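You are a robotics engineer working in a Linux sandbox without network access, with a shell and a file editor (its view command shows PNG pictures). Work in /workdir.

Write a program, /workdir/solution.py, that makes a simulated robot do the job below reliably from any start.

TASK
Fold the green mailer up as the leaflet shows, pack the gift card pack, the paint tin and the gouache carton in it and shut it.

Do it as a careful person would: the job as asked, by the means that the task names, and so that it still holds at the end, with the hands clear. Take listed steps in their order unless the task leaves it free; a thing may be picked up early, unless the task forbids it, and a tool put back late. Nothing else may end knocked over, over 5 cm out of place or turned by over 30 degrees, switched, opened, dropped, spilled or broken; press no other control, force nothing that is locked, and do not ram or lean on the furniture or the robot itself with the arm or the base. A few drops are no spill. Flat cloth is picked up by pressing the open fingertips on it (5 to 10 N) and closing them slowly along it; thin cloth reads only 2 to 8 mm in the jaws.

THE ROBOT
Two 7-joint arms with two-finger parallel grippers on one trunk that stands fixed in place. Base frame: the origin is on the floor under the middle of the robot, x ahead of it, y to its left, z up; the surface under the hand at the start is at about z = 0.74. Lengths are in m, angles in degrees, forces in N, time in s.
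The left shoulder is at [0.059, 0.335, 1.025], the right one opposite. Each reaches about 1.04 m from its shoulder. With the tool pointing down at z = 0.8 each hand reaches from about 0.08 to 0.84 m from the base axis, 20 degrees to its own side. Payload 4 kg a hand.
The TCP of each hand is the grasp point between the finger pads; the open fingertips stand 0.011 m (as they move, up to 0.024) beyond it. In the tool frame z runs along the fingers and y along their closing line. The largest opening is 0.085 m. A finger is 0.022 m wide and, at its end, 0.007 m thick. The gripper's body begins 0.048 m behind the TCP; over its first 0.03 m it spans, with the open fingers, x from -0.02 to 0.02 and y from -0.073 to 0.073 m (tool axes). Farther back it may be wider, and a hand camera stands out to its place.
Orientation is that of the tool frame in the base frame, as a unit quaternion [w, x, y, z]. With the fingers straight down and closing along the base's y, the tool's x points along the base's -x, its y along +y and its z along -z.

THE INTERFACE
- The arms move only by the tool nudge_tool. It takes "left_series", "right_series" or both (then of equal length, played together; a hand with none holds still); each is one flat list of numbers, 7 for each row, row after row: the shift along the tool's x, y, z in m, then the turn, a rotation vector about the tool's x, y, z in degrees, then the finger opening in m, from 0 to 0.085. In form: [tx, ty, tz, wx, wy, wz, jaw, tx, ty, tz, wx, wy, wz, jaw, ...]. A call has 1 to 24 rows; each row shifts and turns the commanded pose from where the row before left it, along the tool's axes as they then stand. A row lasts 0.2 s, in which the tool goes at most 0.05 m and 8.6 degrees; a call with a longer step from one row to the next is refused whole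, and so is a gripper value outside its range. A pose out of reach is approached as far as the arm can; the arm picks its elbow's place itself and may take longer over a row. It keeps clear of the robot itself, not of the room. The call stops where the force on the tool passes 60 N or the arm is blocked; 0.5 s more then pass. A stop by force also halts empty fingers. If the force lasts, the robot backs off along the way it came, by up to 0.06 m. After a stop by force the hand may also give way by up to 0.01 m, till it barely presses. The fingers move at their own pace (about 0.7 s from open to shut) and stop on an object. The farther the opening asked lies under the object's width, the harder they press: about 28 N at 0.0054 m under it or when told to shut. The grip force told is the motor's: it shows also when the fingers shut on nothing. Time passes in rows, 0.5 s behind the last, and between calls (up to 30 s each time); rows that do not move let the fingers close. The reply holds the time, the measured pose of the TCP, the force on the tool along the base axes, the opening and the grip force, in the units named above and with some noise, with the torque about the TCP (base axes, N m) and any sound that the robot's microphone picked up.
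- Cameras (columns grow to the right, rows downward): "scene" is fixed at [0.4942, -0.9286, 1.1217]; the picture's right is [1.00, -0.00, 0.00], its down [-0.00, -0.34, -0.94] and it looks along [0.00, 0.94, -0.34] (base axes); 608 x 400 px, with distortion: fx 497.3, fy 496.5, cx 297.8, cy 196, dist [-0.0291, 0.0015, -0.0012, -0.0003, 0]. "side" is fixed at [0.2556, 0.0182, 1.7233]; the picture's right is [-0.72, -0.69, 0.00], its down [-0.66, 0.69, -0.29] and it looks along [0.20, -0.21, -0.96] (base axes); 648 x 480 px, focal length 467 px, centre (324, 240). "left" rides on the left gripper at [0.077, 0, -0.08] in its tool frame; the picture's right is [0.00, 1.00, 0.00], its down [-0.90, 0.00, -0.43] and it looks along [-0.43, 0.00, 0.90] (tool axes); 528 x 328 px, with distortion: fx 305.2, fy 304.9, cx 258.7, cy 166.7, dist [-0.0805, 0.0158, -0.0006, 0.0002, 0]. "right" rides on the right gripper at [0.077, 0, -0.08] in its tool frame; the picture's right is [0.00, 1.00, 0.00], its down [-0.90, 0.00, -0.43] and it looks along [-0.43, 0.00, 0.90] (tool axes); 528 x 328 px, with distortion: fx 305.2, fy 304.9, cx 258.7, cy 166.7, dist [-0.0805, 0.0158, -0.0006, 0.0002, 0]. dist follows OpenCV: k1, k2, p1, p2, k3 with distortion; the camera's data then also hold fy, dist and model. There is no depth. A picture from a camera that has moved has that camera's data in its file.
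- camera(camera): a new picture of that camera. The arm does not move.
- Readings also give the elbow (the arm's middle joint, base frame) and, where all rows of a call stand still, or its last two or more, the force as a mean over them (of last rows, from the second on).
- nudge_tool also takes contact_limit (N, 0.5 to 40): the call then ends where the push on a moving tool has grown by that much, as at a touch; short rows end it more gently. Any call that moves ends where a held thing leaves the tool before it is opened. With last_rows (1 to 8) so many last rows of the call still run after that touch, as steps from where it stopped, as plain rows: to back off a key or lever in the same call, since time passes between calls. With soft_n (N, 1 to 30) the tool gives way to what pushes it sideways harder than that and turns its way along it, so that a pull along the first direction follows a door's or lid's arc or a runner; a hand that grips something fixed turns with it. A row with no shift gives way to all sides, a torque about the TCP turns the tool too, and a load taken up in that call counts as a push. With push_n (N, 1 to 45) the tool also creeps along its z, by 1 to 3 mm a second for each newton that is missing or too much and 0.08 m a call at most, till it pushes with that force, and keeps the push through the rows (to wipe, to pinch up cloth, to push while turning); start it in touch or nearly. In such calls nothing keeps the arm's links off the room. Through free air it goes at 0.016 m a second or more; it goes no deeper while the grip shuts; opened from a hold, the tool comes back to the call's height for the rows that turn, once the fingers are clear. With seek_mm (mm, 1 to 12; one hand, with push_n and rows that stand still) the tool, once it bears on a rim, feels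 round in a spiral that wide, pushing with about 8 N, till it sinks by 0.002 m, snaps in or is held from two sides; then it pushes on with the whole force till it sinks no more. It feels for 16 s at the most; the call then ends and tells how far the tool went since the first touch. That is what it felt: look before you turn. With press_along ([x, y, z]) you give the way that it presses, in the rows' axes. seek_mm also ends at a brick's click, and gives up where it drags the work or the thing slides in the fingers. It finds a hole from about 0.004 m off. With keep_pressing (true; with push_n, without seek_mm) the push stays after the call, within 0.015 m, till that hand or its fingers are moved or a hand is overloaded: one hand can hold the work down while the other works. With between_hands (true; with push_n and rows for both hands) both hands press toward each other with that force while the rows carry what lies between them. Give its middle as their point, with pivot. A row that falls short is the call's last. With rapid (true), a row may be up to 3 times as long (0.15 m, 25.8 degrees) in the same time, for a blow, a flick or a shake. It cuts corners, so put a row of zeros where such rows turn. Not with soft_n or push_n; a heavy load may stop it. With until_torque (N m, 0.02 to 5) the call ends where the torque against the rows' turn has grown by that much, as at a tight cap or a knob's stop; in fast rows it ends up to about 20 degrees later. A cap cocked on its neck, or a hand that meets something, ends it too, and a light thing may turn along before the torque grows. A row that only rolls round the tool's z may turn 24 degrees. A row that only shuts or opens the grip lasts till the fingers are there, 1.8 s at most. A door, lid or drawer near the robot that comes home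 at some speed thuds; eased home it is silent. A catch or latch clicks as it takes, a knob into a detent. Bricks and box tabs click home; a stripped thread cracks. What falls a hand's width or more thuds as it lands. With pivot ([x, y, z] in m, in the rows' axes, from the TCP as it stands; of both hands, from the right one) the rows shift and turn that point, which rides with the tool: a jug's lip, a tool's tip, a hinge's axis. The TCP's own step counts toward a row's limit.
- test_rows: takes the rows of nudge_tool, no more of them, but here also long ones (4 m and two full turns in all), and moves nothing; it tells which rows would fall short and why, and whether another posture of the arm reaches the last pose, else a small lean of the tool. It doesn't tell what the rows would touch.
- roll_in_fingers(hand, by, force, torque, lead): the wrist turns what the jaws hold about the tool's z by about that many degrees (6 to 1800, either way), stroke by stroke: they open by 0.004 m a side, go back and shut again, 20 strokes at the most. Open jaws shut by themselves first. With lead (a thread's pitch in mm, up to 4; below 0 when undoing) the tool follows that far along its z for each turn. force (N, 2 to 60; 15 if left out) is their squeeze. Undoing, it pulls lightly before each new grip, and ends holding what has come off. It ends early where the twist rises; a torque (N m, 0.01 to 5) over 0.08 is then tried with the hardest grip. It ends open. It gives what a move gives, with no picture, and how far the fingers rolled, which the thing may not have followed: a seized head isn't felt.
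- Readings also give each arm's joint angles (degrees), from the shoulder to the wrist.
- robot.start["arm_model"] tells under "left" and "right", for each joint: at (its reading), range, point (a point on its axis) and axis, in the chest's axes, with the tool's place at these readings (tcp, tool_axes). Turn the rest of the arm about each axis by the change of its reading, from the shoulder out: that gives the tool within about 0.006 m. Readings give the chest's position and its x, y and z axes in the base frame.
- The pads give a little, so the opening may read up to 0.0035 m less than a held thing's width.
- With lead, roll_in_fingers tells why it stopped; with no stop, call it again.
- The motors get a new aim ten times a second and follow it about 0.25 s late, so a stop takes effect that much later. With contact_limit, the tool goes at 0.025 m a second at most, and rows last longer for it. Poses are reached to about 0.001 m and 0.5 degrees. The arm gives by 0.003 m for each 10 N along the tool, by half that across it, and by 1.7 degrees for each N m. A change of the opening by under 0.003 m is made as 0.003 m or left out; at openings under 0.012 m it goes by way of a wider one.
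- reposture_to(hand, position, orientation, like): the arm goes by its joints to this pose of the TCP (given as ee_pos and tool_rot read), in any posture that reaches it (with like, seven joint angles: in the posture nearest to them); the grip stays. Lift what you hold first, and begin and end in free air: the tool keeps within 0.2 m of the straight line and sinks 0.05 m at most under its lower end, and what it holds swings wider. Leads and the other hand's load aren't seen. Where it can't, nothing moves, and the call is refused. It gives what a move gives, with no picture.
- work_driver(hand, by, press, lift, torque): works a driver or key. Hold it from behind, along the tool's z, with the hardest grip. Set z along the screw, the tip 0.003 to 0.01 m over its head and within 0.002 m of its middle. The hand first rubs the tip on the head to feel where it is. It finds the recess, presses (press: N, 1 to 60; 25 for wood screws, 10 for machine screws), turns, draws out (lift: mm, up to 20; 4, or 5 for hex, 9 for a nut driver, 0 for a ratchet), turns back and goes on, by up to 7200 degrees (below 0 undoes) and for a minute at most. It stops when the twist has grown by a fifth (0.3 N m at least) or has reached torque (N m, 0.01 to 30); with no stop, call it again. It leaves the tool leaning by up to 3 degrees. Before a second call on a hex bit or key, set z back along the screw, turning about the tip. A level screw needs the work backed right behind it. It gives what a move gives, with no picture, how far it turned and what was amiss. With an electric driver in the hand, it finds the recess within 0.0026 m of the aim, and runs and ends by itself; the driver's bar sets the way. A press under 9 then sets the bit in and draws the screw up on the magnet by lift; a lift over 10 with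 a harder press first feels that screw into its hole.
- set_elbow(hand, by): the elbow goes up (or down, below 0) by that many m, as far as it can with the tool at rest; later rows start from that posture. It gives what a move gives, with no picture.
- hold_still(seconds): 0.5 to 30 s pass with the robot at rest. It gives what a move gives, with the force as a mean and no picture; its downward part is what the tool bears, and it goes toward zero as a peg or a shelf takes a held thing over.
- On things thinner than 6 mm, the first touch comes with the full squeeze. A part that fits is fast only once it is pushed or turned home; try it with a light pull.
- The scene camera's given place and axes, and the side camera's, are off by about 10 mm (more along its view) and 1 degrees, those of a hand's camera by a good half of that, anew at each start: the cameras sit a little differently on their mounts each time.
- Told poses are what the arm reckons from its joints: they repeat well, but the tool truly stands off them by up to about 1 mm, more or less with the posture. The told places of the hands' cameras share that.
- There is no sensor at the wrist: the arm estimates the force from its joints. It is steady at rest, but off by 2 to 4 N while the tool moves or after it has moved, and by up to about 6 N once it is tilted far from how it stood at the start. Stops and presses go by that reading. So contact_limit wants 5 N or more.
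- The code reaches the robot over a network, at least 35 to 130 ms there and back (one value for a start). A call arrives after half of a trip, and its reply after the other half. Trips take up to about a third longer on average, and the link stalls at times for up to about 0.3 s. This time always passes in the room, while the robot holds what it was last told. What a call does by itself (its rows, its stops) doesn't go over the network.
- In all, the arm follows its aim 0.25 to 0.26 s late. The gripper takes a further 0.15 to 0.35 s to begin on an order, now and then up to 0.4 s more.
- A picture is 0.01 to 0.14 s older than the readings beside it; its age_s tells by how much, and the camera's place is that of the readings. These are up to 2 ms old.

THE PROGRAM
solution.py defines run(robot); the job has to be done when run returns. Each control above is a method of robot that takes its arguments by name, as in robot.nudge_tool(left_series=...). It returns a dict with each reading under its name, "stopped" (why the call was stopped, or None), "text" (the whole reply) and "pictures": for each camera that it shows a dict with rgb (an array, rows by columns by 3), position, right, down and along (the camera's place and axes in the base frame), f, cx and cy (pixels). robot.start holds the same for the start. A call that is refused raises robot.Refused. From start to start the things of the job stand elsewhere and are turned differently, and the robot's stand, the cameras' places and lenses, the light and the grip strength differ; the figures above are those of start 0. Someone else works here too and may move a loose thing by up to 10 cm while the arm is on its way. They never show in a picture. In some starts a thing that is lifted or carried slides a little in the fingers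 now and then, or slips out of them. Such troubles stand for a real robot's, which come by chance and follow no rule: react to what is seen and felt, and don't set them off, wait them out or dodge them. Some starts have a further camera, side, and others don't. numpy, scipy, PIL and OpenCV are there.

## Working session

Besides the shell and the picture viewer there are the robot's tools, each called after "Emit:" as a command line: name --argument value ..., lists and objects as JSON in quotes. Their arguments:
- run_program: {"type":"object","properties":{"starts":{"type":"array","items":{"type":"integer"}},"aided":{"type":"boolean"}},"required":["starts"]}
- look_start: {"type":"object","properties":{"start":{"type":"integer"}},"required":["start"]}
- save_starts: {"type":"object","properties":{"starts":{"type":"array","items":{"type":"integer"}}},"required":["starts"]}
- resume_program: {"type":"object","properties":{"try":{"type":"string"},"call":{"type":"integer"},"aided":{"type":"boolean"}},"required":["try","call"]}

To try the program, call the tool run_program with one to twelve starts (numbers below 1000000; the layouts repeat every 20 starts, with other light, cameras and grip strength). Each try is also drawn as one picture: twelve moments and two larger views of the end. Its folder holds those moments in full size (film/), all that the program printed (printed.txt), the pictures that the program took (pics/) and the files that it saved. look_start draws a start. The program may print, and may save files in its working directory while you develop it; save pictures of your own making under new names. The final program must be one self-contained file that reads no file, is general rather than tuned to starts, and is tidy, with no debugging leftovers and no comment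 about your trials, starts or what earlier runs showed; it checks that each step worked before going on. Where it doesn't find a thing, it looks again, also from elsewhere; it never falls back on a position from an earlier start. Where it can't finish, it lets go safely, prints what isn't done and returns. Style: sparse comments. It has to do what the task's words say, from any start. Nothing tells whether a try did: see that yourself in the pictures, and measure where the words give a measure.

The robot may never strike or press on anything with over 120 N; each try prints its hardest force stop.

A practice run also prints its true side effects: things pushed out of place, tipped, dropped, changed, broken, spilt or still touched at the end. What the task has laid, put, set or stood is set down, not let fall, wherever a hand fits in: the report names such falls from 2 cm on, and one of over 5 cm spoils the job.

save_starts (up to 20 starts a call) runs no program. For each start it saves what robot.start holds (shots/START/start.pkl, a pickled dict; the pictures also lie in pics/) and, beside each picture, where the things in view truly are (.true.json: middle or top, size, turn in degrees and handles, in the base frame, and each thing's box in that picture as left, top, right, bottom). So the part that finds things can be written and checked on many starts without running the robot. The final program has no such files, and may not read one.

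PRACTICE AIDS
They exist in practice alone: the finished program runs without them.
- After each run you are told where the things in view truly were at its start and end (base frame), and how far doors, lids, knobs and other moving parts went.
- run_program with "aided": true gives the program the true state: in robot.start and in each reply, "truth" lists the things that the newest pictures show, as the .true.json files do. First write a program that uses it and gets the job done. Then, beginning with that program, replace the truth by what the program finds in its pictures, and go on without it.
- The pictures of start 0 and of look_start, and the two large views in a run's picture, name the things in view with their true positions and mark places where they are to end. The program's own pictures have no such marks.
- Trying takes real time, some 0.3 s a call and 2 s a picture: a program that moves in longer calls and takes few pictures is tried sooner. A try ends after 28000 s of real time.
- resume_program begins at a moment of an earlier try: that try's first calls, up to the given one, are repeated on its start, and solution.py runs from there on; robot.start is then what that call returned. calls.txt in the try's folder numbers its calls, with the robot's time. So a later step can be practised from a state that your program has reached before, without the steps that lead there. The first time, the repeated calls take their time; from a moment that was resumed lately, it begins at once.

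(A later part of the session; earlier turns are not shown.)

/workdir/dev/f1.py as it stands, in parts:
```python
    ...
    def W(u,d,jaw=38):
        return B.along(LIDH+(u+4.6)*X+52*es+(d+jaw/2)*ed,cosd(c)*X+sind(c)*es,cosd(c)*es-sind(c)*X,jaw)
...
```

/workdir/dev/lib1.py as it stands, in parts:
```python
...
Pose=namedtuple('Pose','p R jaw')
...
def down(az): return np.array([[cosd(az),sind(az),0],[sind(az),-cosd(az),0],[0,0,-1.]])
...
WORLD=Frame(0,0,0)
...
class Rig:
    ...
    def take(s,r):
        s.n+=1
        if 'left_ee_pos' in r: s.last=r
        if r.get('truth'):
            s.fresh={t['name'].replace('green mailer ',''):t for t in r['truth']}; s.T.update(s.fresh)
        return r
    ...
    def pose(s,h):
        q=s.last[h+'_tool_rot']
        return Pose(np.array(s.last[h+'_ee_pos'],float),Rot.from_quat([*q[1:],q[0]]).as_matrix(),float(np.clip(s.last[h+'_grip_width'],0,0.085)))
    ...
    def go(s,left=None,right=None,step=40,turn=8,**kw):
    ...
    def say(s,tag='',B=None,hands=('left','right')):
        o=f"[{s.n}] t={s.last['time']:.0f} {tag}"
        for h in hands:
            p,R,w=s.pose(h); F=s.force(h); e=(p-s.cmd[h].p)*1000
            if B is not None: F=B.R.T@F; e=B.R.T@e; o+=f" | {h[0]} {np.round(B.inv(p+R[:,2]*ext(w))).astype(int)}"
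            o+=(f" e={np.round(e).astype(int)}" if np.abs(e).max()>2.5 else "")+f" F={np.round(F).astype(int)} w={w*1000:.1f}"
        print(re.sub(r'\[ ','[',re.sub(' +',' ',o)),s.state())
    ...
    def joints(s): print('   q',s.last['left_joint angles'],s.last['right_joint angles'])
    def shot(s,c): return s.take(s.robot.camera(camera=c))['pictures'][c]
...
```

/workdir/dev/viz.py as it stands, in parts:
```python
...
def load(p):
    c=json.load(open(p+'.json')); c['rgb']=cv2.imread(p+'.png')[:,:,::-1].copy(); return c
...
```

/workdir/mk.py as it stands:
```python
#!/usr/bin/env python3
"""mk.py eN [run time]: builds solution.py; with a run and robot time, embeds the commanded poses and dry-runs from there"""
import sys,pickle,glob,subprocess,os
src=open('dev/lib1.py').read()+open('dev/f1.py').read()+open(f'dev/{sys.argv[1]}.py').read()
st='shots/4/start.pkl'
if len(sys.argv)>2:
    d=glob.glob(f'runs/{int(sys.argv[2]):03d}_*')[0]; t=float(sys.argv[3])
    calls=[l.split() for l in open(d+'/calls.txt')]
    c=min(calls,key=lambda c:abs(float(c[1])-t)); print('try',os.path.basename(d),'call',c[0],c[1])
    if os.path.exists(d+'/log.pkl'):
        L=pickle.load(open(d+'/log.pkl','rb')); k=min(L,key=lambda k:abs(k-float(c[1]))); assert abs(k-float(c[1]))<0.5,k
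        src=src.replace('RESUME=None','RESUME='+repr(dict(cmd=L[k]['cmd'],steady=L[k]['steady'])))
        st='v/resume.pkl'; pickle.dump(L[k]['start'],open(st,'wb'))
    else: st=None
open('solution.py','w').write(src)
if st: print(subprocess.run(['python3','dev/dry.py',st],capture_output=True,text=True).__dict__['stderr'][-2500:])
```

View /workdir/v/m.png

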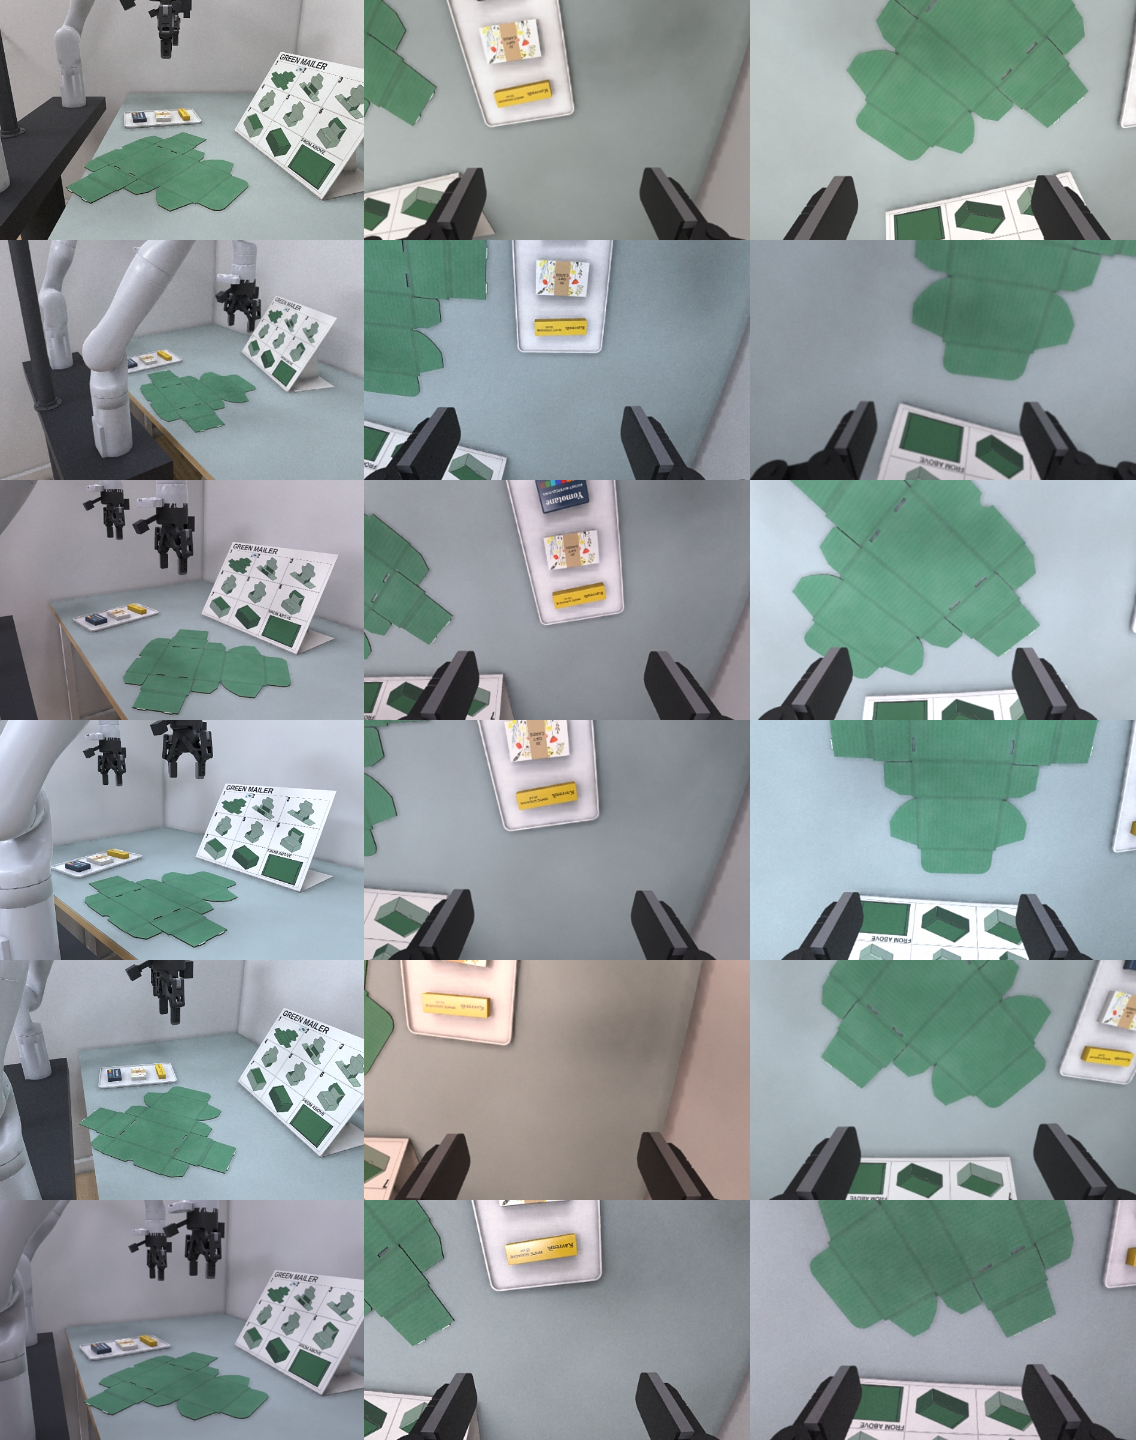

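```bash
cd /workdir; python3 - <<'E'
import pickle,numpy as np
np.set_printoptions(suppress=True,linewidth=200)
for s in range(20):
    r=pickle.load(open(f'shots/{s}/start.pkl','rb'))
    print(s,np.round(r['left_ee_pos'],2),np.round(r['left_joint angles']).astype(int),np.round(r['right_ee_pos'],2),np.round(r['right_joint angles']).astype(int))
E
cat > dev/e21.py <<'E'
def run(robot):
    g=Rig(robot); W=lambda x,y,z,az:Pose(np.array([x,y,z]),down(az),0.085)
    for h,p,like in (('left',W(0.45,0.22,1.08,180),[-10,26,-38,84,16,76,151]),('right',W(0.45,-0.26,1.08,180),[-34,35,-77,85,34,86,138])):
        q=Rot.from_matrix(p.R).as_quat()
        try: g.take(robot.reposture_to(hand=h,position=p.p.tolist(),orientation=[q[3],*q[:3]],like=like)); g.cmd[h]=g.aim[h]=g.pose(h)._replace(jaw=0.085)
        except robot.Refused as e: print('refused',e)
    g.joints(); g.say('posture',WORLD)
    g.go(left=W(0.36,0.02,1.10,180),right=W(0.36,-0.26,1.10,180)); g.joints(); g.shot('left'); g.shot('right')
    g.go(left=W(0.42,0.05,1.10,-90),right=W(0.42,-0.33,1.10,-90)); g.joints(); g.shot('left'); g.shot('right')
    g.go(left=W(0.42,0.20,1.10,90),right=W(0.42,-0.04,1.10,90)); g.joints(); g.shot('left'); g.shot('right')
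E
./mk.py e21
```

```text
0 [0.5  0.21 1.02] [-10  26 -38  84  16  76 151] [ 0.48 -0.26  1.05] [-34  35 -77  85  34  86 138]
1 [0.44 0.12 1.07] [ 11  20 -27  79   9  82 143] [ 0.49 -0.23  1.  ] [-25  32 -60  88  29  76 141]
2 [0.44 0.14 1.06] [ -5  21 -45  84  15  81 139] [ 0.52 -0.28  1.  ] [-28  34 -57  85  29  76 149]
3 [0.44 0.15 1.05] [  3  18 -32  87  10  78 144] [ 0.43 -0.15  1.07] [ -6  19 -43  85  13  81 142]
4 [0.48 0.25 1.04] [-23  25 -51  85  20  79 151] [ 0.52 -0.15  1.03] [  0  31 -37  74  18  80 144]
5 [0.5  0.2  1.04] [ -5  25 -33  80  13  80 153] [ 0.51 -0.18  0.99] [ -9  32 -46  83  23  75 142]
6 [0.48 0.25 1.07] [-26  26 -58  81  22  85 149] [ 0.5  -0.22  1.04] [-22  33 -62  82  29  83 140]
7 [0.52 0.16 1.02] [ -2  32 -39  76  20  79 143] [ 0.47 -0.28  1.06] [-40  33 -78  86  32  87 141]
8 [0.47 0.27 1.04] [-31  26 -59  89  22  78 150] [ 0.42 -0.19  1.08] [-18  16 -51  88  12  82 146]
9 [0.53 0.13 0.98] [  3  34 -34  78  19  73 142] [ 0.42 -0.19  1.08] [-17  16 -50  88  12  82 146]
10 [0.52 0.16 0.99] [ -4  33 -40  81  22  74 142] [ 0.5  -0.22  1.03] [-20  29 -54  84  24  79 145]
11 [0.54 0.32 1.01] [  36   34   59   82  -29   81 -156] [ 0.44 -0.13  1.06] [  0  20 -39  83  13  81 141]
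12 [0.52 0.17 1.04] [ -9  32 -50  75  24  83 141] [ 0.43 -0.16  1.06] [ -6  19 -43  86  13  80 142]
13 [0.52 0.17 0.98] [ -5  33 -42  82  22  73 142] [ 0.5  -0.2   1.02] [-13  29 -47  82  21  78 145]
14 [0.5  0.2  1.05] [-11  27 -43  77  18  83 148] [ 0.44 -0.15  1.05] [ -2  20 -39  87  13  78 142]
15 [0.46 0.28 1.06] [-37  26 -66  87  24  83 150] [ 0.45 -0.09  1.07] [ 20  22 -19  76   7  84 142]
16 [0.48 0.25 1.05] [-28  27 -59  85  23  81 148] [ 0.5  -0.22  1.06] [-23  32 -64  78  28  87 141]
17 [0.52 0.16 0.98] [  2  30 -28  82  14  72 148] [ 0.48 -0.26  1.04] [-36  36 -78  86  35  86 137]
18 [0.45 0.31 1.04] [-22  15 -32  93   8  74 168] [ 0.46 -0.07  1.07] [ 23  24 -16  74   7  83 141]
19 [0.43 0.16 1.08] [  0  16 -33  84   9  83 146] [ 0.5  -0.22  1.  ] [-20  32 -57  86  27  77 142]
Traceback (most recent call last):
  File "/workdir/dev/dry.py", line 76, in <module>
    with contextlib.redirect_stdout(io.StringIO()): ns['run'](f)
                                                    ~~~~~~~~~^^^
  File "<string>", line 300, in run
AttributeError: 'Fake' object has no attribute 'reposture_to'
```

```bash
cd /workdir; cat mk.py; cat dev/lib1.py; cat dev/f1.py; cat dev/e20.py; cat dev/e21.py
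```

```text
#!/usr/bin/env python3
"""mk.py eN [run time]: builds solution.py; with a run and robot time, embeds the commanded poses and dry-runs from there"""
import sys,pickle,glob,subprocess,os
src=open('dev/lib1.py').read()+open('dev/f1.py').read()+open(f'dev/{sys.argv[1]}.py').read()
st='shots/4/start.pkl'
if len(sys.argv)>2:
    d=glob.glob(f'runs/{int(sys.argv[2]):03d}_*')[0]; t=float(sys.argv[3])
    calls=[l.split() for l in open(d+'/calls.txt')]
    c=min(calls,key=lambda c:abs(float(c[1])-t)); print('try',os.path.basename(d),'call',c[0],c[1])
    if os.path.exists(d+'/log.pkl'):
        L=pickle.load(open(d+'/log.pkl','rb')); k=min(L,key=lambda k:abs(k-float(c[1]))); assert abs(k-float(c[1]))<0.5,k
        src=src.replace('RESUME=None','RESUME='+repr(dict(cmd=L[k]['cmd'],steady=L[k]['steady'])))
        st='v/resume.pkl'; pickle.dump(L[k]['start'],open(st,'wb'))
    else: st=None
open('solution.py','w').write(src)
if st: print(subprocess.run(['python3','dev/dry.py',st],capture_output=True,text=True).__dict__['stderr'][-2500:])
import numpy as np, time, re
from collections import namedtuple
from scipy.spatial.transform import Rotation as Rot
np.set_printoptions(suppress=True,linewidth=200)
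X,Y,Z=np.eye(3)
TABLE=0.740
Pose=namedtuple('Pose','p R jaw')
def sind(a): return np.sin(np.radians(a))
def cosd(a): return np.cos(np.radians(a))
def unit(v):
    v=np.asarray(v,float); return v/np.linalg.norm(v)
def rot(axis,deg): return Rot.from_rotvec(unit(axis)*np.radians(deg)).as_matrix()
def rotvec(R): return np.degrees(Rot.from_matrix(R).as_rotvec())
def fromvec(v): return Rot.from_rotvec(np.radians(v)).as_matrix()
def wrap(a,lo=-180): return (a-lo)%360+lo
def ext(w): return -0.033+np.sqrt(0.0575**2-(w/2-0.0057)**2)
def down(az): return np.array([[cosd(az),sind(az),0],[sind(az),-cosd(az),0],[0,0,-1.]])
def split(R):
    z=-R[:,2]; n=np.cross(Z,z); s=np.linalg.norm(n)
    lean=n/s*np.degrees(np.arctan2(s,z[2])) if s>1e-9 else np.zeros(3)
    x=fromvec(-lean)@R[:,0]
    return np.degrees(np.arctan2(x[1],x[0])),lean
class Frame:
    def __init__(s,x,y,yaw,m=1): s.o=np.array([x,y,TABLE]); s.yaw=yaw; s.m=m; s.R=rot(Z,yaw)*[m,1,1]
    def side(s,m): return Frame(*s.o[:2],s.yaw,m)
    def P(s,p): return s.o+s.R@(np.asarray(p,float)/1000)
    def inv(s,p): return s.R.T@(p-s.o)*1000
    def tool(s,p,az,lean=0,toward=0,jaw=0,at=(0,0,0),side=0):
        R=s.R@rot((-sind(toward),cosd(toward),0),lean)@down(az)@rot(Y,side)
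        return Pose(s.P(p)-R@(Z*ext(jaw/1000)+np.array(at)/1000),R*[1,s.m,1],jaw/1000)
    def along(s,p,back,x,jaw=0):
        z=-s.R@back; x=s.R@x
        return Pose(s.P(p)-z*ext(jaw/1000),np.array([x,np.cross(z,x),z]).T,jaw/1000)
    def turn(s,pose,p,axis,deg):
        Q=s.R@rot(axis,deg)@s.R.T; c=s.P(p)
        return Pose(c+Q@(pose.p-c),Q@pose.R,pose.jaw)
    def carry(s,pose,other):
        Q=other.R@s.R.T
        return Pose(other.o+Q@(pose.p-s.o),Q@pose.R,pose.jaw)
    def blend(s,other,t):
        o=s.o+(other.o-s.o)*t
        return Frame(o[0],o[1],s.yaw+wrap(other.yaw-s.yaw)*t,s.m)
def moved(pose,d): return pose._replace(p=pose.p+np.asarray(d,float)/1000)
def drawn(pose,mm): return pose._replace(p=pose.p-pose.R[:,2]*mm/1000)
def jawed(pose,mm): return pose._replace(jaw=mm/1000)
WORLD=Frame(0,0,0)
RESUME=None
AZ0={'left':140,'right':-170}
class Rig:
    def __init__(s,robot):
        s.robot=robot; s.last=robot.start; s.cmd={}; s.n=0; s.T={}; s.fresh={}; s.steady=set()
        for h in AZ0: s.cmd[h]=s.pose(h)
        s.log={}; s.clicks=0
        if RESUME:
            for h,(p,R,j) in RESUME['cmd'].items(): s.cmd[h]=Pose(np.array(p),np.array(R),j)
            s.steady=set(RESUME['steady'])
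        s.aim=dict(s.cmd); s.take(robot.start); s.n=0
    def take(s,r):
        s.n+=1
        if 'left_ee_pos' in r: s.last=r
        if r.get('truth'):
            s.fresh={t['name'].replace('green mailer ',''):t for t in r['truth']}; s.T.update(s.fresh)
        return r
    def box(s):
        m=s.T['green mailer']; return Frame(*m['centre'][:2],m['yaw'])
    def pose(s,h):
        q=s.last[h+'_tool_rot']
        return Pose(np.array(s.last[h+'_ee_pos'],float),Rot.from_quat([*q[1:],q[0]]).as_matrix(),float(np.clip(s.last[h+'_grip_width'],0,0.085)))
    def force(s,h): return np.array(s.last[h+'_contact_force'],float)
    def route(s,h,a,b):
        v=rotvec(a.R.T@b.R)
        if np.linalg.norm(v)<50: return np.linalg.norm(v),lambda t:a.R@fromvec(v*t)
        (a0,l0),(a1,l1)=split(a.R),split(b.R); q7=s.last[h+'_joint angles'][6]
        a0=wrap(a0,(140-q7) if h=='left' else q7-155); a1=wrap(a1,AZ0[h])
        return abs(a1-a0)+np.linalg.norm(l1-l0),lambda t:fromvec(l0+(l1-l0)*t)@down(a0+(a1-a0)*t)
    def go(s,left=None,right=None,step=40,turn=8,**kw):
        way={h:(w if isinstance(w,list) else [w]) for h,w in (('left',left),('right',right)) if w is not None}
        moving=list(way)
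        for h in s.steady-set(way): way[h]=[s.aim[h]]
        s.aim.update({h:w[-1] for h,w in way.items()})
        cur={h:s.cmd[h] for h in way}; rows={h:[] for h in way}; ends=[]
        for i in range(max(map(len,way.values()))):
            tg={h:w[min(i,len(w)-1)] for h,w in way.items()}; st=dict(cur)
            rt={h:s.route(h,st[h],tg[h]) for h in way}
            n=max(int(np.ceil(max(np.linalg.norm(tg[h].p-st[h].p)*1000/step,rt[h][0]/turn,1))) for h in way)
            for k in range(1,n+1):
                for h in way:
                    q=Pose(st[h].p+(tg[h].p-st[h].p)*k/n,rt[h][1](k/n),tg[h].jaw)
                    rows[h].append([*(cur[h].R.T@(q.p-cur[h].p)),*rotvec(cur[h].R.T@q.R),q.jaw]); cur[h]=q
                ends.append(dict(cur))
        for a in range(0,len(ends),24):
            b=min(a+24,len(ends))
            s.take(s.robot.nudge_tool(**{h+'_series':[float(x) for r in rows[h][a:b] for x in r] for h in way},**kw))
            notes=[l for l in s.last['text'].split('\n') if not re.match(r'(left_|right_|time|chest|stops so far|stopped in|(left|right) joints allow)',l)]
            if notes: print('   NOTE',s.n,notes)
            s.clicks+=s.last['text'].count('click')
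            if s.last['stopped'] or 'out of reach' in s.last['text']:
                if s.last['stopped'] and 'as was asked' not in s.last['stopped']: print('   STOP',s.n,s.last['stopped'])
                for h in way: s.cmd[h]=s.pose(h)._replace(jaw=ends[b-1][h].jaw)
                s.keep(); return False
            s.cmd.update(ends[b-1]); s.keep()
        return True
    def push(s,**kw):
        return any(s.go(**kw) for _ in range(3))
    def keep(s):
        import pickle
        if type(s.robot).__name__=='Fake': return
        s.log[round(s.last['time'],1)]=dict(cmd={h:(p.tolist(),R.tolist(),float(j)) for h,(p,R,j) in s.cmd.items()},steady=list(s.steady),start={**{k:v for k,v in s.last.items() if k!='pictures'},'truth':list(s.T.values()),'pictures':{}})
        pickle.dump(s.log,open('log.pkl','wb'))
    def wait(s,sec):
        h=next(iter(s.steady),'left')
        s.go(**{h:[s.aim[h]]*max(1,int((sec-0.5)/0.2))})
    def say(s,tag='',B=None,hands=('left','right')):
        o=f"[{s.n}] t={s.last['time']:.0f} {tag}"
        for h in hands:
            p,R,w=s.pose(h); F=s.force(h); e=(p-s.cmd[h].p)*1000
            if B is not None: F=B.R.T@F; e=B.R.T@e; o+=f" | {h[0]} {np.round(B.inv(p+R[:,2]*ext(w))).astype(int)}"
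            o+=(f" e={np.round(e).astype(int)}" if np.abs(e).max()>2.5 else "")+f" F={np.round(F).astype(int)} w={w*1000:.1f}"
        print(re.sub(r'\[ ','[',re.sub(' +',' ',o)),s.state())
    def state(s):
        m=s.T.get('green mailer')
        if not m: return ''
        return f"{m['centre']} {m['yaw']:.0f} {m.get('tilt')} "+' '.join(''.join(w[0] for w in k.split())+f"={t['now']:.0f}" for k,t in sorted(s.fresh.items()) if 'now' in t and abs(t['now'])>0.7 and not (abs(t['now']-90)<6 and ('wall' in k or 'ear' in k)))
    def joints(s): print('   q',s.last['left_joint angles'],s.last['right_joint angles'])
    def shot(s,c): return s.take(s.robot.camera(camera=c))['pictures'][c]
    def hold(s,h,n=15,rows=6,**kw):
        s.take(s.robot.nudge_tool(**{h+'_series':[0,0,0,0,0,0,s.cmd[h].jaw]*rows},push_n=n,keep_pressing=True,**kw))
        s.cmd[h]=s.pose(h)._replace(jaw=s.cmd[h].jaw)
    def dump(s,name='end.pkl'):
        import pickle
        if type(s.robot).__name__!='Fake': pickle.dump({**{k:v for k,v in s.last.items() if k!='pictures'},'truth':list(s.T.values()),'pictures':{}},open(name,'wb'))
HZ=1.35
SIDE=0
def touch(B,p,n,az,lean,toward):
    t=B.tool(p,az,lean,toward); n=np.asarray(n,float); m=B.R@n
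    return B.tool(np.asarray(p)+n*(HZ+10*abs(t.R[:,0]@m)+5*abs(t.R[:,1]@m)),az,lean,toward)
def grip(B,fw=90,ga=0,jaw=0,u=-62,r=36):
    return B.turn(B.turn(B.tool((u,-54,HZ+r),0,jaw=jaw,side=SIDE),(0,-54,HZ),X,90-fw),(0,54,HZ),X,-ga)
def carry(g,B,B1,h='left',**kw):
    l=g.cmd[h]; n=2+int(abs(wrap(B1.yaw-B.yaw))/8)
    g.go(**{h:[moved(B.carry(l,B.blend(B1,t)),(0,0,0.5*(t<1))) for t in np.linspace(0,1,n)]},**kw); return B1
def drag(g,B,G):
    L=lambda F,z:F.tool((-85,0,z),90,10,180); R=lambda F,z:F.tool((55,10,z),45,15,60)
    g.go(left=L(B,120),right=R(B,120)); g.go(left=L(B,15),right=R(B,15))
    g.go(left=L(B,0.5),right=R(B,0.5),step=5); g.say('down',B)
    for k in range(1 if type(g.robot).__name__=='Fake' else 3):
        B=g.box(); way=[B.blend(G,t) for t in np.linspace(0,1,9 if k==0 else 2)]
        l,r=g.cmd['left'],g.cmd['right']
        g.go(left=[B.carry(l,F) for F in way],right=[B.carry(r,F) for F in way],step=12)
    g.go(left=moved(g.cmd['left'],(0,0,80)),right=moved(g.cmd['right'],(0,0,40))); g.say('up',G)
    return G if type(g.robot).__name__=='Fake' else g.box()
def hook(g,B):
    def H(a,r=63,dip=11,jaw=70,lean=15,gap=0):
        return B.tool((-62,-54-r*cosd(a)-gap,HZ+r*sind(a)),0,lean,-90,jaw,(0,jaw/2,-dip),SIDE)
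    R=lambda z:B.tool((-55,42,z),135,35,45)
    g.go(left=drawn(H(0,gap=5),80)); g.go(left=drawn(H(0,gap=5),20),right=R(20)); g.go(left=H(0,gap=5),right=R(-1),step=6); g.steady={'right'}
    g.go(left=H(0,gap=-3),step=2); g.say('preload',B)
    g.go(left=[H(a,gap=p) for a,p in ((8,-3),(20,-2.5),(35,-2),(50,-1.5),(75,-1.5))],step=4); g.say('hooked',B)
    g.go(left=[H(75,gap=-1.5,dip=25),H(75,gap=-1.5,dip=25,jaw=40),H(75,gap=-1.5,dip=25,jaw=14)],step=4)
    g.go(left=[grip(B,75)]); g.say('pinch',B); g.steady={'left'}
    g.go(right=drawn(g.cmd['right'],100))
    return type(g.robot).__name__=='Fake' or g.pose('left').jaw>0.0015
def prebend(g,B):
    R=lambda z,d=0:B.tool((45+d,140+d/2,z),120,45,30)
    g.go(left=grip(B,90),right=R(100,40)); g.go(right=R(15)); g.go(right=R(3),step=5); g.say('pinned',B); g.steady={'left','right'}
    way=[(82,5),(74,10),(60,20),(48,32),(38,45),(28,58),(20,70),(12,82),(4,93),(-4,103)]
    g.go(left=[grip(B,*w) for w in way]); g.say('top',B); g.joints()
    g.wait(3)
    g.go(left=[grip(B,*w) for w in way[:4:-1]]); g.say('back',B)
    g.go(right=[R(20,10),R(40,60),B.tool((260,150,100),100,40,10)]); g.steady={'left'}
    g.go(left=[grip(B,*w) for w in ((38,45),(50,32),(62,20),(76,10),(90,0),(105,0))]); g.say('down',B)
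def overfold(g,B):
    def K(a,lean,r=54,gap=0):
        n=np.array([0,sind(a),-cosd(a)])
        return touch(B,np.array([0,54+r*cosd(a),HZ+r*sind(a)])+n*gap,n,180,lean,90)
    g.go(right=[B.tool((0,260,60),180,60,90),B.tool((0,200,40),180,60,90),B.tool((0,140,40),180,60,90)])
    way=((55,60,105),(70,57,105),(85,52,105),(100,45,95),(115,38,82),(128,34,72),(138,32,72),(148,32,72))
    g.go(right=[K(a,lean) for a,lean,fw in way],left=[grip(B,fw) for a,lean,fw in way],step=8,turn=6); g.say(148,B,('right',))
    for a in (156,164,170,175): g.go(right=[K(a,32,52)]*8,step=4); g.say(a,B,('right',))
    g.wait(5); g.say('dwelt',B); g.shot('scene')
    g.go(right=[K(a,lean) for a,lean in ((155,32),(135,32),(120,35),(100,45),(80,52),(60,55))],step=10); g.say('rest',B)
    g.go(right=B.tool((60,280,140),180,45,90),left=grip(B,90)); g.say('end',B)
def hands(B): return ('right','left')[::B.m]
def ear(g,B,s,z=10,lean=52,top=155):
    h=hands(B)[0]
    def E(e,gap=0,r=40):
        d=np.array([cosd(e),-s*sind(e),0]); n=np.array([sind(e),s*cosd(e),0])
        return touch(B,np.array([85,s*55,z])+r*d+gap*n,n,90,lean,0)
    e0=-55 if s>0 else -5
    g.go(**{h:[drawn(E(e0,12),70),E(e0,12)]})
    g.go(**{h:[E(x) for x in np.linspace(e0,top,12)]},step=10); g.say(top,B,(h,))
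    g.wait(3); g.say('dwelt',B,(h,))
    g.go(**{h:[E(135,1),E(115,2),E(95,4),drawn(E(85,8),70)]},step=15); g.say('rest',B,(h,))
def chain(a,t,s):
    m=(a+t)/2
    return np.array([88+63.3*cosd(a)+6.7*cosd(m)+s*cosd(t),0,HZ+63.3*sind(a)+6.7*sind(m)+s*sind(t)])
def nrm(a): return np.array([sind(a),0,-cosd(a)])
def roll(g,B,v=-6):
    h,k=hands(B); V=Y*v; l=g.cmd[k]
    RO=lambda t:B.turn(l,(-88,0,0),Y,-11*t)
    def lead(a,t,s,lean,jaw=0):
        return B.tool(chain(a,t,s)+V+nrm(t)*(HZ+3.5*abs(sind(t+lean))),90,lean,0,jaw,(0,-jaw/2-3.5,0))
    def fork(a,t,s,r):
        p=chain(a,t,s)+nrm(t)*HZ; q=np.array([88+r*cosd(a),0,HZ+r*sind(a)])+nrm(a)*HZ; d=p-q
        return B.tool((p+q)/2+V,90,np.degrees(np.arctan2(d[2],-d[0])),0,np.linalg.norm(d))
    g.go(**{h:B.tool((250,v,60),90,58,0)}); g.go(**{k:[RO(.5),RO(1)],h:B.tool((245,v,20),90,58,0)}); g.say('rolled',B); g.joints()
    g.go(**{h:B.tool((190,v,20),90,58,0)},step=15); g.say('under',B)
    g.go(**{k:[RO(.5),RO(0)],h:[B.tool((191,v,27),90,58,0),B.tool((190,v,36),90,58,0)]}); g.say('down',B)
    g.go(**{h:[lead(a,t,44,58) for a,t in ((25,41),(40,58),(55,77),(70,100))]},step=10); g.say('lead',B,(h,))
    g.go(**{h:lead(82,122,42,56,30)},step=5); g.say((82,122),B,(h,))
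    for f in ((88,142,40,50),(90,162,40,47),(90,185,40,43),(90,205,40,40),(90,222,42,35),(90,235,48,24),(90,245,52,16)):
        g.push(**{h:fork(*f)},step=4,turn=4); g.say(f,B)
    for j in (22,16,10):
        g.push(**{h:B.tool((89.4-j/2,v,15),90,0,0,j)._replace(jaw=0)},step=2); g.say(j,B)
    T=lambda u,z:B.tool((u,v,z),90,4,180,24,(0,-12,0))
    for u,z in ((88,17),(90,16),(91,5)):
        g.push(**{h:T(u,z)},step=3); g.say((u,z),B,(h,))
    g.go(**{h:[T(74,9),B.tool((84.6,v,30),90,0,0,30)]},step=8); g.say('off',B,(h,))
    g.go(**{h:[B.tool((84.6,v,85),90,0,0,30),B.tool((83,0,78),90,0,0,0)]}); g.say('above',B,(h,))
    for z in (62,55,51,48):
        g.go(**{h:B.tool((83,0,z),90,0,0,0)},step=3); g.say(z,B,(h,))
        if g.force(h)[2]>20: break
    g.go(**{h:B.tool((83,0,80),90,0,0,0)}); g.say('off',B,(h,))
def clamp(g,B):
    h,k=hands(B); C=lambda z,j:B.tool((84.6,0,z),90,0,0,j)
    g.go(**{h:[C(80,30),C(80,30),C(34,30)]},step=15); g.go(**{h:[C(34,14),jawed(C(34,9),0)]}); g.say('clamp',B); g.steady={h}
    g.go(**{k:[jawed(g.cmd[k],20)]*2}); g.go(**{k:drawn(g.cmd[k],60)}); g.say('handed',B)
LIDH=np.array([0,54,64.35])
def lidway(a): return np.array([0,-sind(a),cosd(a)])
def front(g,B):
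    h,k=hands(B); C=lambda z,j:B.tool((62,-54,z),90-90*B.m,0,0,j)
    g.go(**{h:[C(110,30)]}); g.go(**{h:[C(75,30),C(37,30)]},step=15); g.go(**{h:[C(37,14),C(37,0)]}); g.say('front',B); g.steady.add(h)
def letgo(g,h,up=70):
    g.steady.discard(h); g.go(**{h:[jawed(g.aim[h],24)]*2}); g.go(**{h:drawn(g.cmd[h],up)})
def wing(g,B,l=-27,top=130,c=20):
    h=hands(B)[0]; es,ed=lidway(l),lidway(l+90)
    def F(w,jaw,out=0):
        e=cosd(w)*X+sind(w)*ed
        return drawn(B.along(LIDH+77*X+62*es+28*e,cosd(c)*es+sind(c)*e,sind(c)*es-cosd(c)*e,jaw),out)
    g.go(**{h:[moved(F(0,70,90),(0,0,30)),F(0,70,60)]}); g.go(**{h:[F(0,70),F(0,30),F(0,14)]},step=15); g.go(**{h:F(0,7)}); g.say('forked',B,(h,))
    g.push(**{h:[F(w,7) for w in np.linspace(0,top,18)]}); g.say('wing',B,(h,)); g.joints()
    g.push(**{h:[F(w,7) for w in np.linspace(top,65,9)]}); g.go(**{h:[F(65,20),F(65,20,70)]},step=15); g.say('rest',B,(h,))
def crease(g,B,l=-28,c=25,last=9,dwell=3):
    h=hands(B)[0]; es,ed=lidway(l),lidway(l+90)
    def W(u,d,jaw=38):
        return B.along(LIDH+(u+4.6)*X+52*es+(d+jaw/2)*ed,cosd(c)*X+sind(c)*es,cosd(c)*es-sind(c)*X,jaw)
    g.go(**{h:B.tool((150,70,200),90,30,20,38)}); g.go(**{h:[moved(W(140,-12),(0,0,25)),W(122,-12)]})
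    g.go(**{h:[W(96,-12),W(78,-8),W(58,-5)]},step=6); g.say(120,B,(h,))
    g.push(**{h:[W(56,-3,22),W(42,-3,22)]},step=5); g.say(150,B,(h,))
    g.push(**{h:[W(42,-2,14),W(42,-2,last),W(42,-2,last)]}); g.say(175,B,(h,)); g.joints()
    g.wait(dwell); g.say('dwelt',B,(h,))
    g.push(**{h:[W(42,-4,22),W(50,-6,36),W(100,-6,36),W(130,-6,36)]},step=15); g.say('rest',B,(h,))
    g.go(**{h:B.tool((160,30,170),90,25,0,38)})
def flap(g,B,l=-27,top=108,c=48):
    h=hands(B)[0]
    def F(f,jaw,out=0):
        e=lidway(l+f)
        return drawn(B.along(LIDH+104.5*lidway(l)+40*e+20*X,cosd(c)*e+sind(c)*X,cosd(c)*X-sind(c)*e,jaw),out)
    g.go(**{h:[moved(F(0,70,110),(0,0,20)),F(0,70,70)]}); g.go(**{h:[F(0,70),F(0,30),F(0,14)]},step=15); g.go(**{h:F(0,6)}); g.say('forked',B,(h,))
    g.push(**{h:[F(f,6) for f in np.linspace(0,top,17)]}); g.say('flap',B,(h,)); g.joints()
    g.push(**{h:[F(f,6) for f in np.linspace(top,55,10)]}); g.go(**{h:[F(55,20),F(55,20,70)]},step=15); g.say('rest',B,(h,))
def brace(g,B):
    h=hands(B)[0]; P=lambda z:B.tool((86.5,-10,z),90,38,0,20,(0,-10,0))
    g.go(**{h:[moved(drawn(P(85),60),(0,0,10)),P(72)]}); g.go(**{h:P(58)},step=3); g.say('braced',B); g.steady={h}
def shut(g,B,jaw=45):
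    h=hands(B)[0]
    def S(l,f,r,lean,gap=0):
        n=lidway(l+f-90); y=lidway(90-lean)
        p=LIDH+104.5*lidway(l)+r*lidway(l+f)+n*(HZ+gap+3.5*abs(n@y))-y*(3.5+jaw/2)
        return B.tool(p,0,lean,90,jaw)
    def P(l,lean,w=62,gap=0,s=63):
        return B.tool(LIDH+s*lidway(l)+lidway(l-90)*(HZ+gap-3)+lidway(90-lean)*w/2,0,lean,90,w)
    g.go(**{h:B.tool((150,70,235),0,10,30,jaw)}); g.go(**{h:[moved(S(-27,52,36,15,20),(0,0,45)),S(-27,52,36,15,14)]})
    g.push(**{h:[S(*w) for w in ((-27,52,36,15),(-12,58,36,10),(3,64,36,5),(15,71,36,1),(25,80,36,-2),(35,91,36,-5))]},step=6); g.say(35,B,(h,))
    for w in ((45,105,36,-6),(52,117,36,-8),(58,115,36,-13),(64,110,32,-15),(70,105,25,-11),(75,101,18,-7)):
        g.push(**{h:S(*w)},step=6); g.say(w,B,(h,))
    g.push(**{h:[P(76,-7,52),P(78,-6)]},step=4); g.say('open',B)
    for l,lean in ((85,-2),(90,0),(94,0)):
        g.push(**{h:P(l,lean)},step=4); g.say(l,B,(h,))
    g.shot('scene'); g.wait(3); g.say('dwelt',B,(h,))
    g.go(**{h:P(90,0,gap=50)},step=8); g.say('free',B,(h,)); g.wait(5); g.say('later',B,(h,)); g.shot('scene')
    g.steady=set(); k=hands(B)[1]; g.go(**{k:drawn(g.cmd[k],60)}); g.wait(10); g.say('alone',B,(h,))
GOODS=(('paint tin',50,17,4,-90),('gift card pack',54,16,6,0),('gouache carton',26,19,6,0))
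def pack(g,B):
    floor=2.7; dry=type(g.robot).__name__=='Fake'
    for name,w,tall,hold,az in GOODS:
        t=g.T[name]; I=Frame(*t['centre'][:2],wrap(t['yaw'],-180)%180-180)
        T=lambda z,jaw:I.tool((0,0,z),0,jaw=w)._replace(jaw=jaw/1000)
        g.go(left=T(110,w+24)); g.go(left=T(30,w+24)); g.go(left=T(4+hold,w+24),step=10)
        g.go(left=[T(4+hold,w+4),T(4+hold,w-4),T(4+hold,w-4)]); g.say('grip '+name,I,('left',)); print('   grip force',g.last['left_grip_force'])
        P=lambda u,v,z,jaw=w-4:B.tool((u,v,z+hold),az,jaw=w)._replace(jaw=jaw/1000)
        g.go(left=[T(45,w-4),P(-190,-55,90),P(-40,-55,90),P(0,-30,90),P(0,-2,82)]); g.say('over',B,('left',)); g.joints()
        g.go(left=P(0,-2,floor+10),step=15); g.go(left=P(0,-2,floor-3),step=2,contact_limit=5); g.say('set',B,('left',))
        g.go(left=[jawed(g.cmd['left'],w+7)]*3); g.go(left=[P(0,-2,82,w+7),P(0,-30,95,w+7),P(-40,-55,100,w+7),P(-190,-55,100,w+7)]); g.say('packed',B,('left',))
        g.shot('side'); print('   ',[(k,np.round(B.inv(np.array(g.T[k]['centre']))),g.T[k]['yaw'],g.T[k]['tilt']) for k,*_ in GOODS]); floor+=tall
def run(robot):
    g=Rig(robot); B=drag(g,g.box(),Frame(0.366,-0.21,-90))
    if not hook(g,B): return
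    prebend(g,B)
    B=carry(g,B,Frame(0.42,-0.15,-175),right=B.tool((300,110,150),90,40,0)); g.say('carried',B)
    overfold(g,B)
    B1=Frame(0.42,-0.21,-90)
    B=carry(g,B,B1,right=B1.tool((280,0,130),90,45,0)); g.say('carried',B); g.joints()
    ear(g,B,1); ear(g,B,-1); roll(g,B); clamp(g,B)
    B=carry(g,B,Frame(0.40,-0.30,-90),'right',left=moved(g.cmd['left'],(0,0,0))); M=B.side(-1)
    ear(g,M,1); ear(g,M,-1); roll(g,M)
    g.go(left=moved(g.cmd['left'],(0,60,60)))
    B=carry(g,B,Frame(0.42,-0.21,-90),'right',left=moved(g.cmd['left'],(0,90,0))); M=B.side(-1)
    front(g,M); letgo(g,'right'); wing(g,B); crease(g,B)
    letgo(g,'left'); g.go(left=M.tool((200,-20,150),90,20,0)); front(g,B)
    B=carry(g,B,Frame(0.42,-0.11,-90),'right',left=moved(g.cmd['left'],(0,110,0))); M=B.side(-1)
    wing(g,M)
    B=carry(g,B,Frame(0.44,-0.22,-90),'right'); M=B.side(-1)
    flap(g,M); crease(g,M)
    letgo(g,'right'); g.go(right=B.tool((230,-30,170),0)); pack(g,B)
    brace(g,M); shut(g,B)
def run(robot):
    g=Rig(robot); W=lambda x,y,z,az:Pose(np.array([x,y,z]),down(az),0.085)
    for h,p,like in (('left',W(0.45,0.22,1.08,180),[-10,26,-38,84,16,76,151]),('right',W(0.45,-0.26,1.08,180),[-34,35,-77,85,34,86,138])):
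        q=Rot.from_matrix(p.R).as_quat()
        try: g.take(robot.reposture_to(hand=h,position=p.p.tolist(),orientation=[q[3],*q[:3]],like=like)); g.cmd[h]=g.aim[h]=g.pose(h)._replace(jaw=0.085)
        except robot.Refused as e: print('refused',e)
    g.joints(); g.say('posture',WORLD)
    g.go(left=W(0.36,0.02,1.10,180),right=W(0.36,-0.26,1.10,180)); g.joints(); g.shot('left'); g.shot('right')
    g.go(left=W(0.42,0.05,1.10,-90),right=W(0.42,-0.33,1.10,-90)); g.joints(); g.shot('left'); g.shot('right')
    g.go(left=W(0.42,0.20,1.10,90),right=W(0.42,-0.04,1.10,90)); g.joints(); g.shot('left'); g.shot('right')
```

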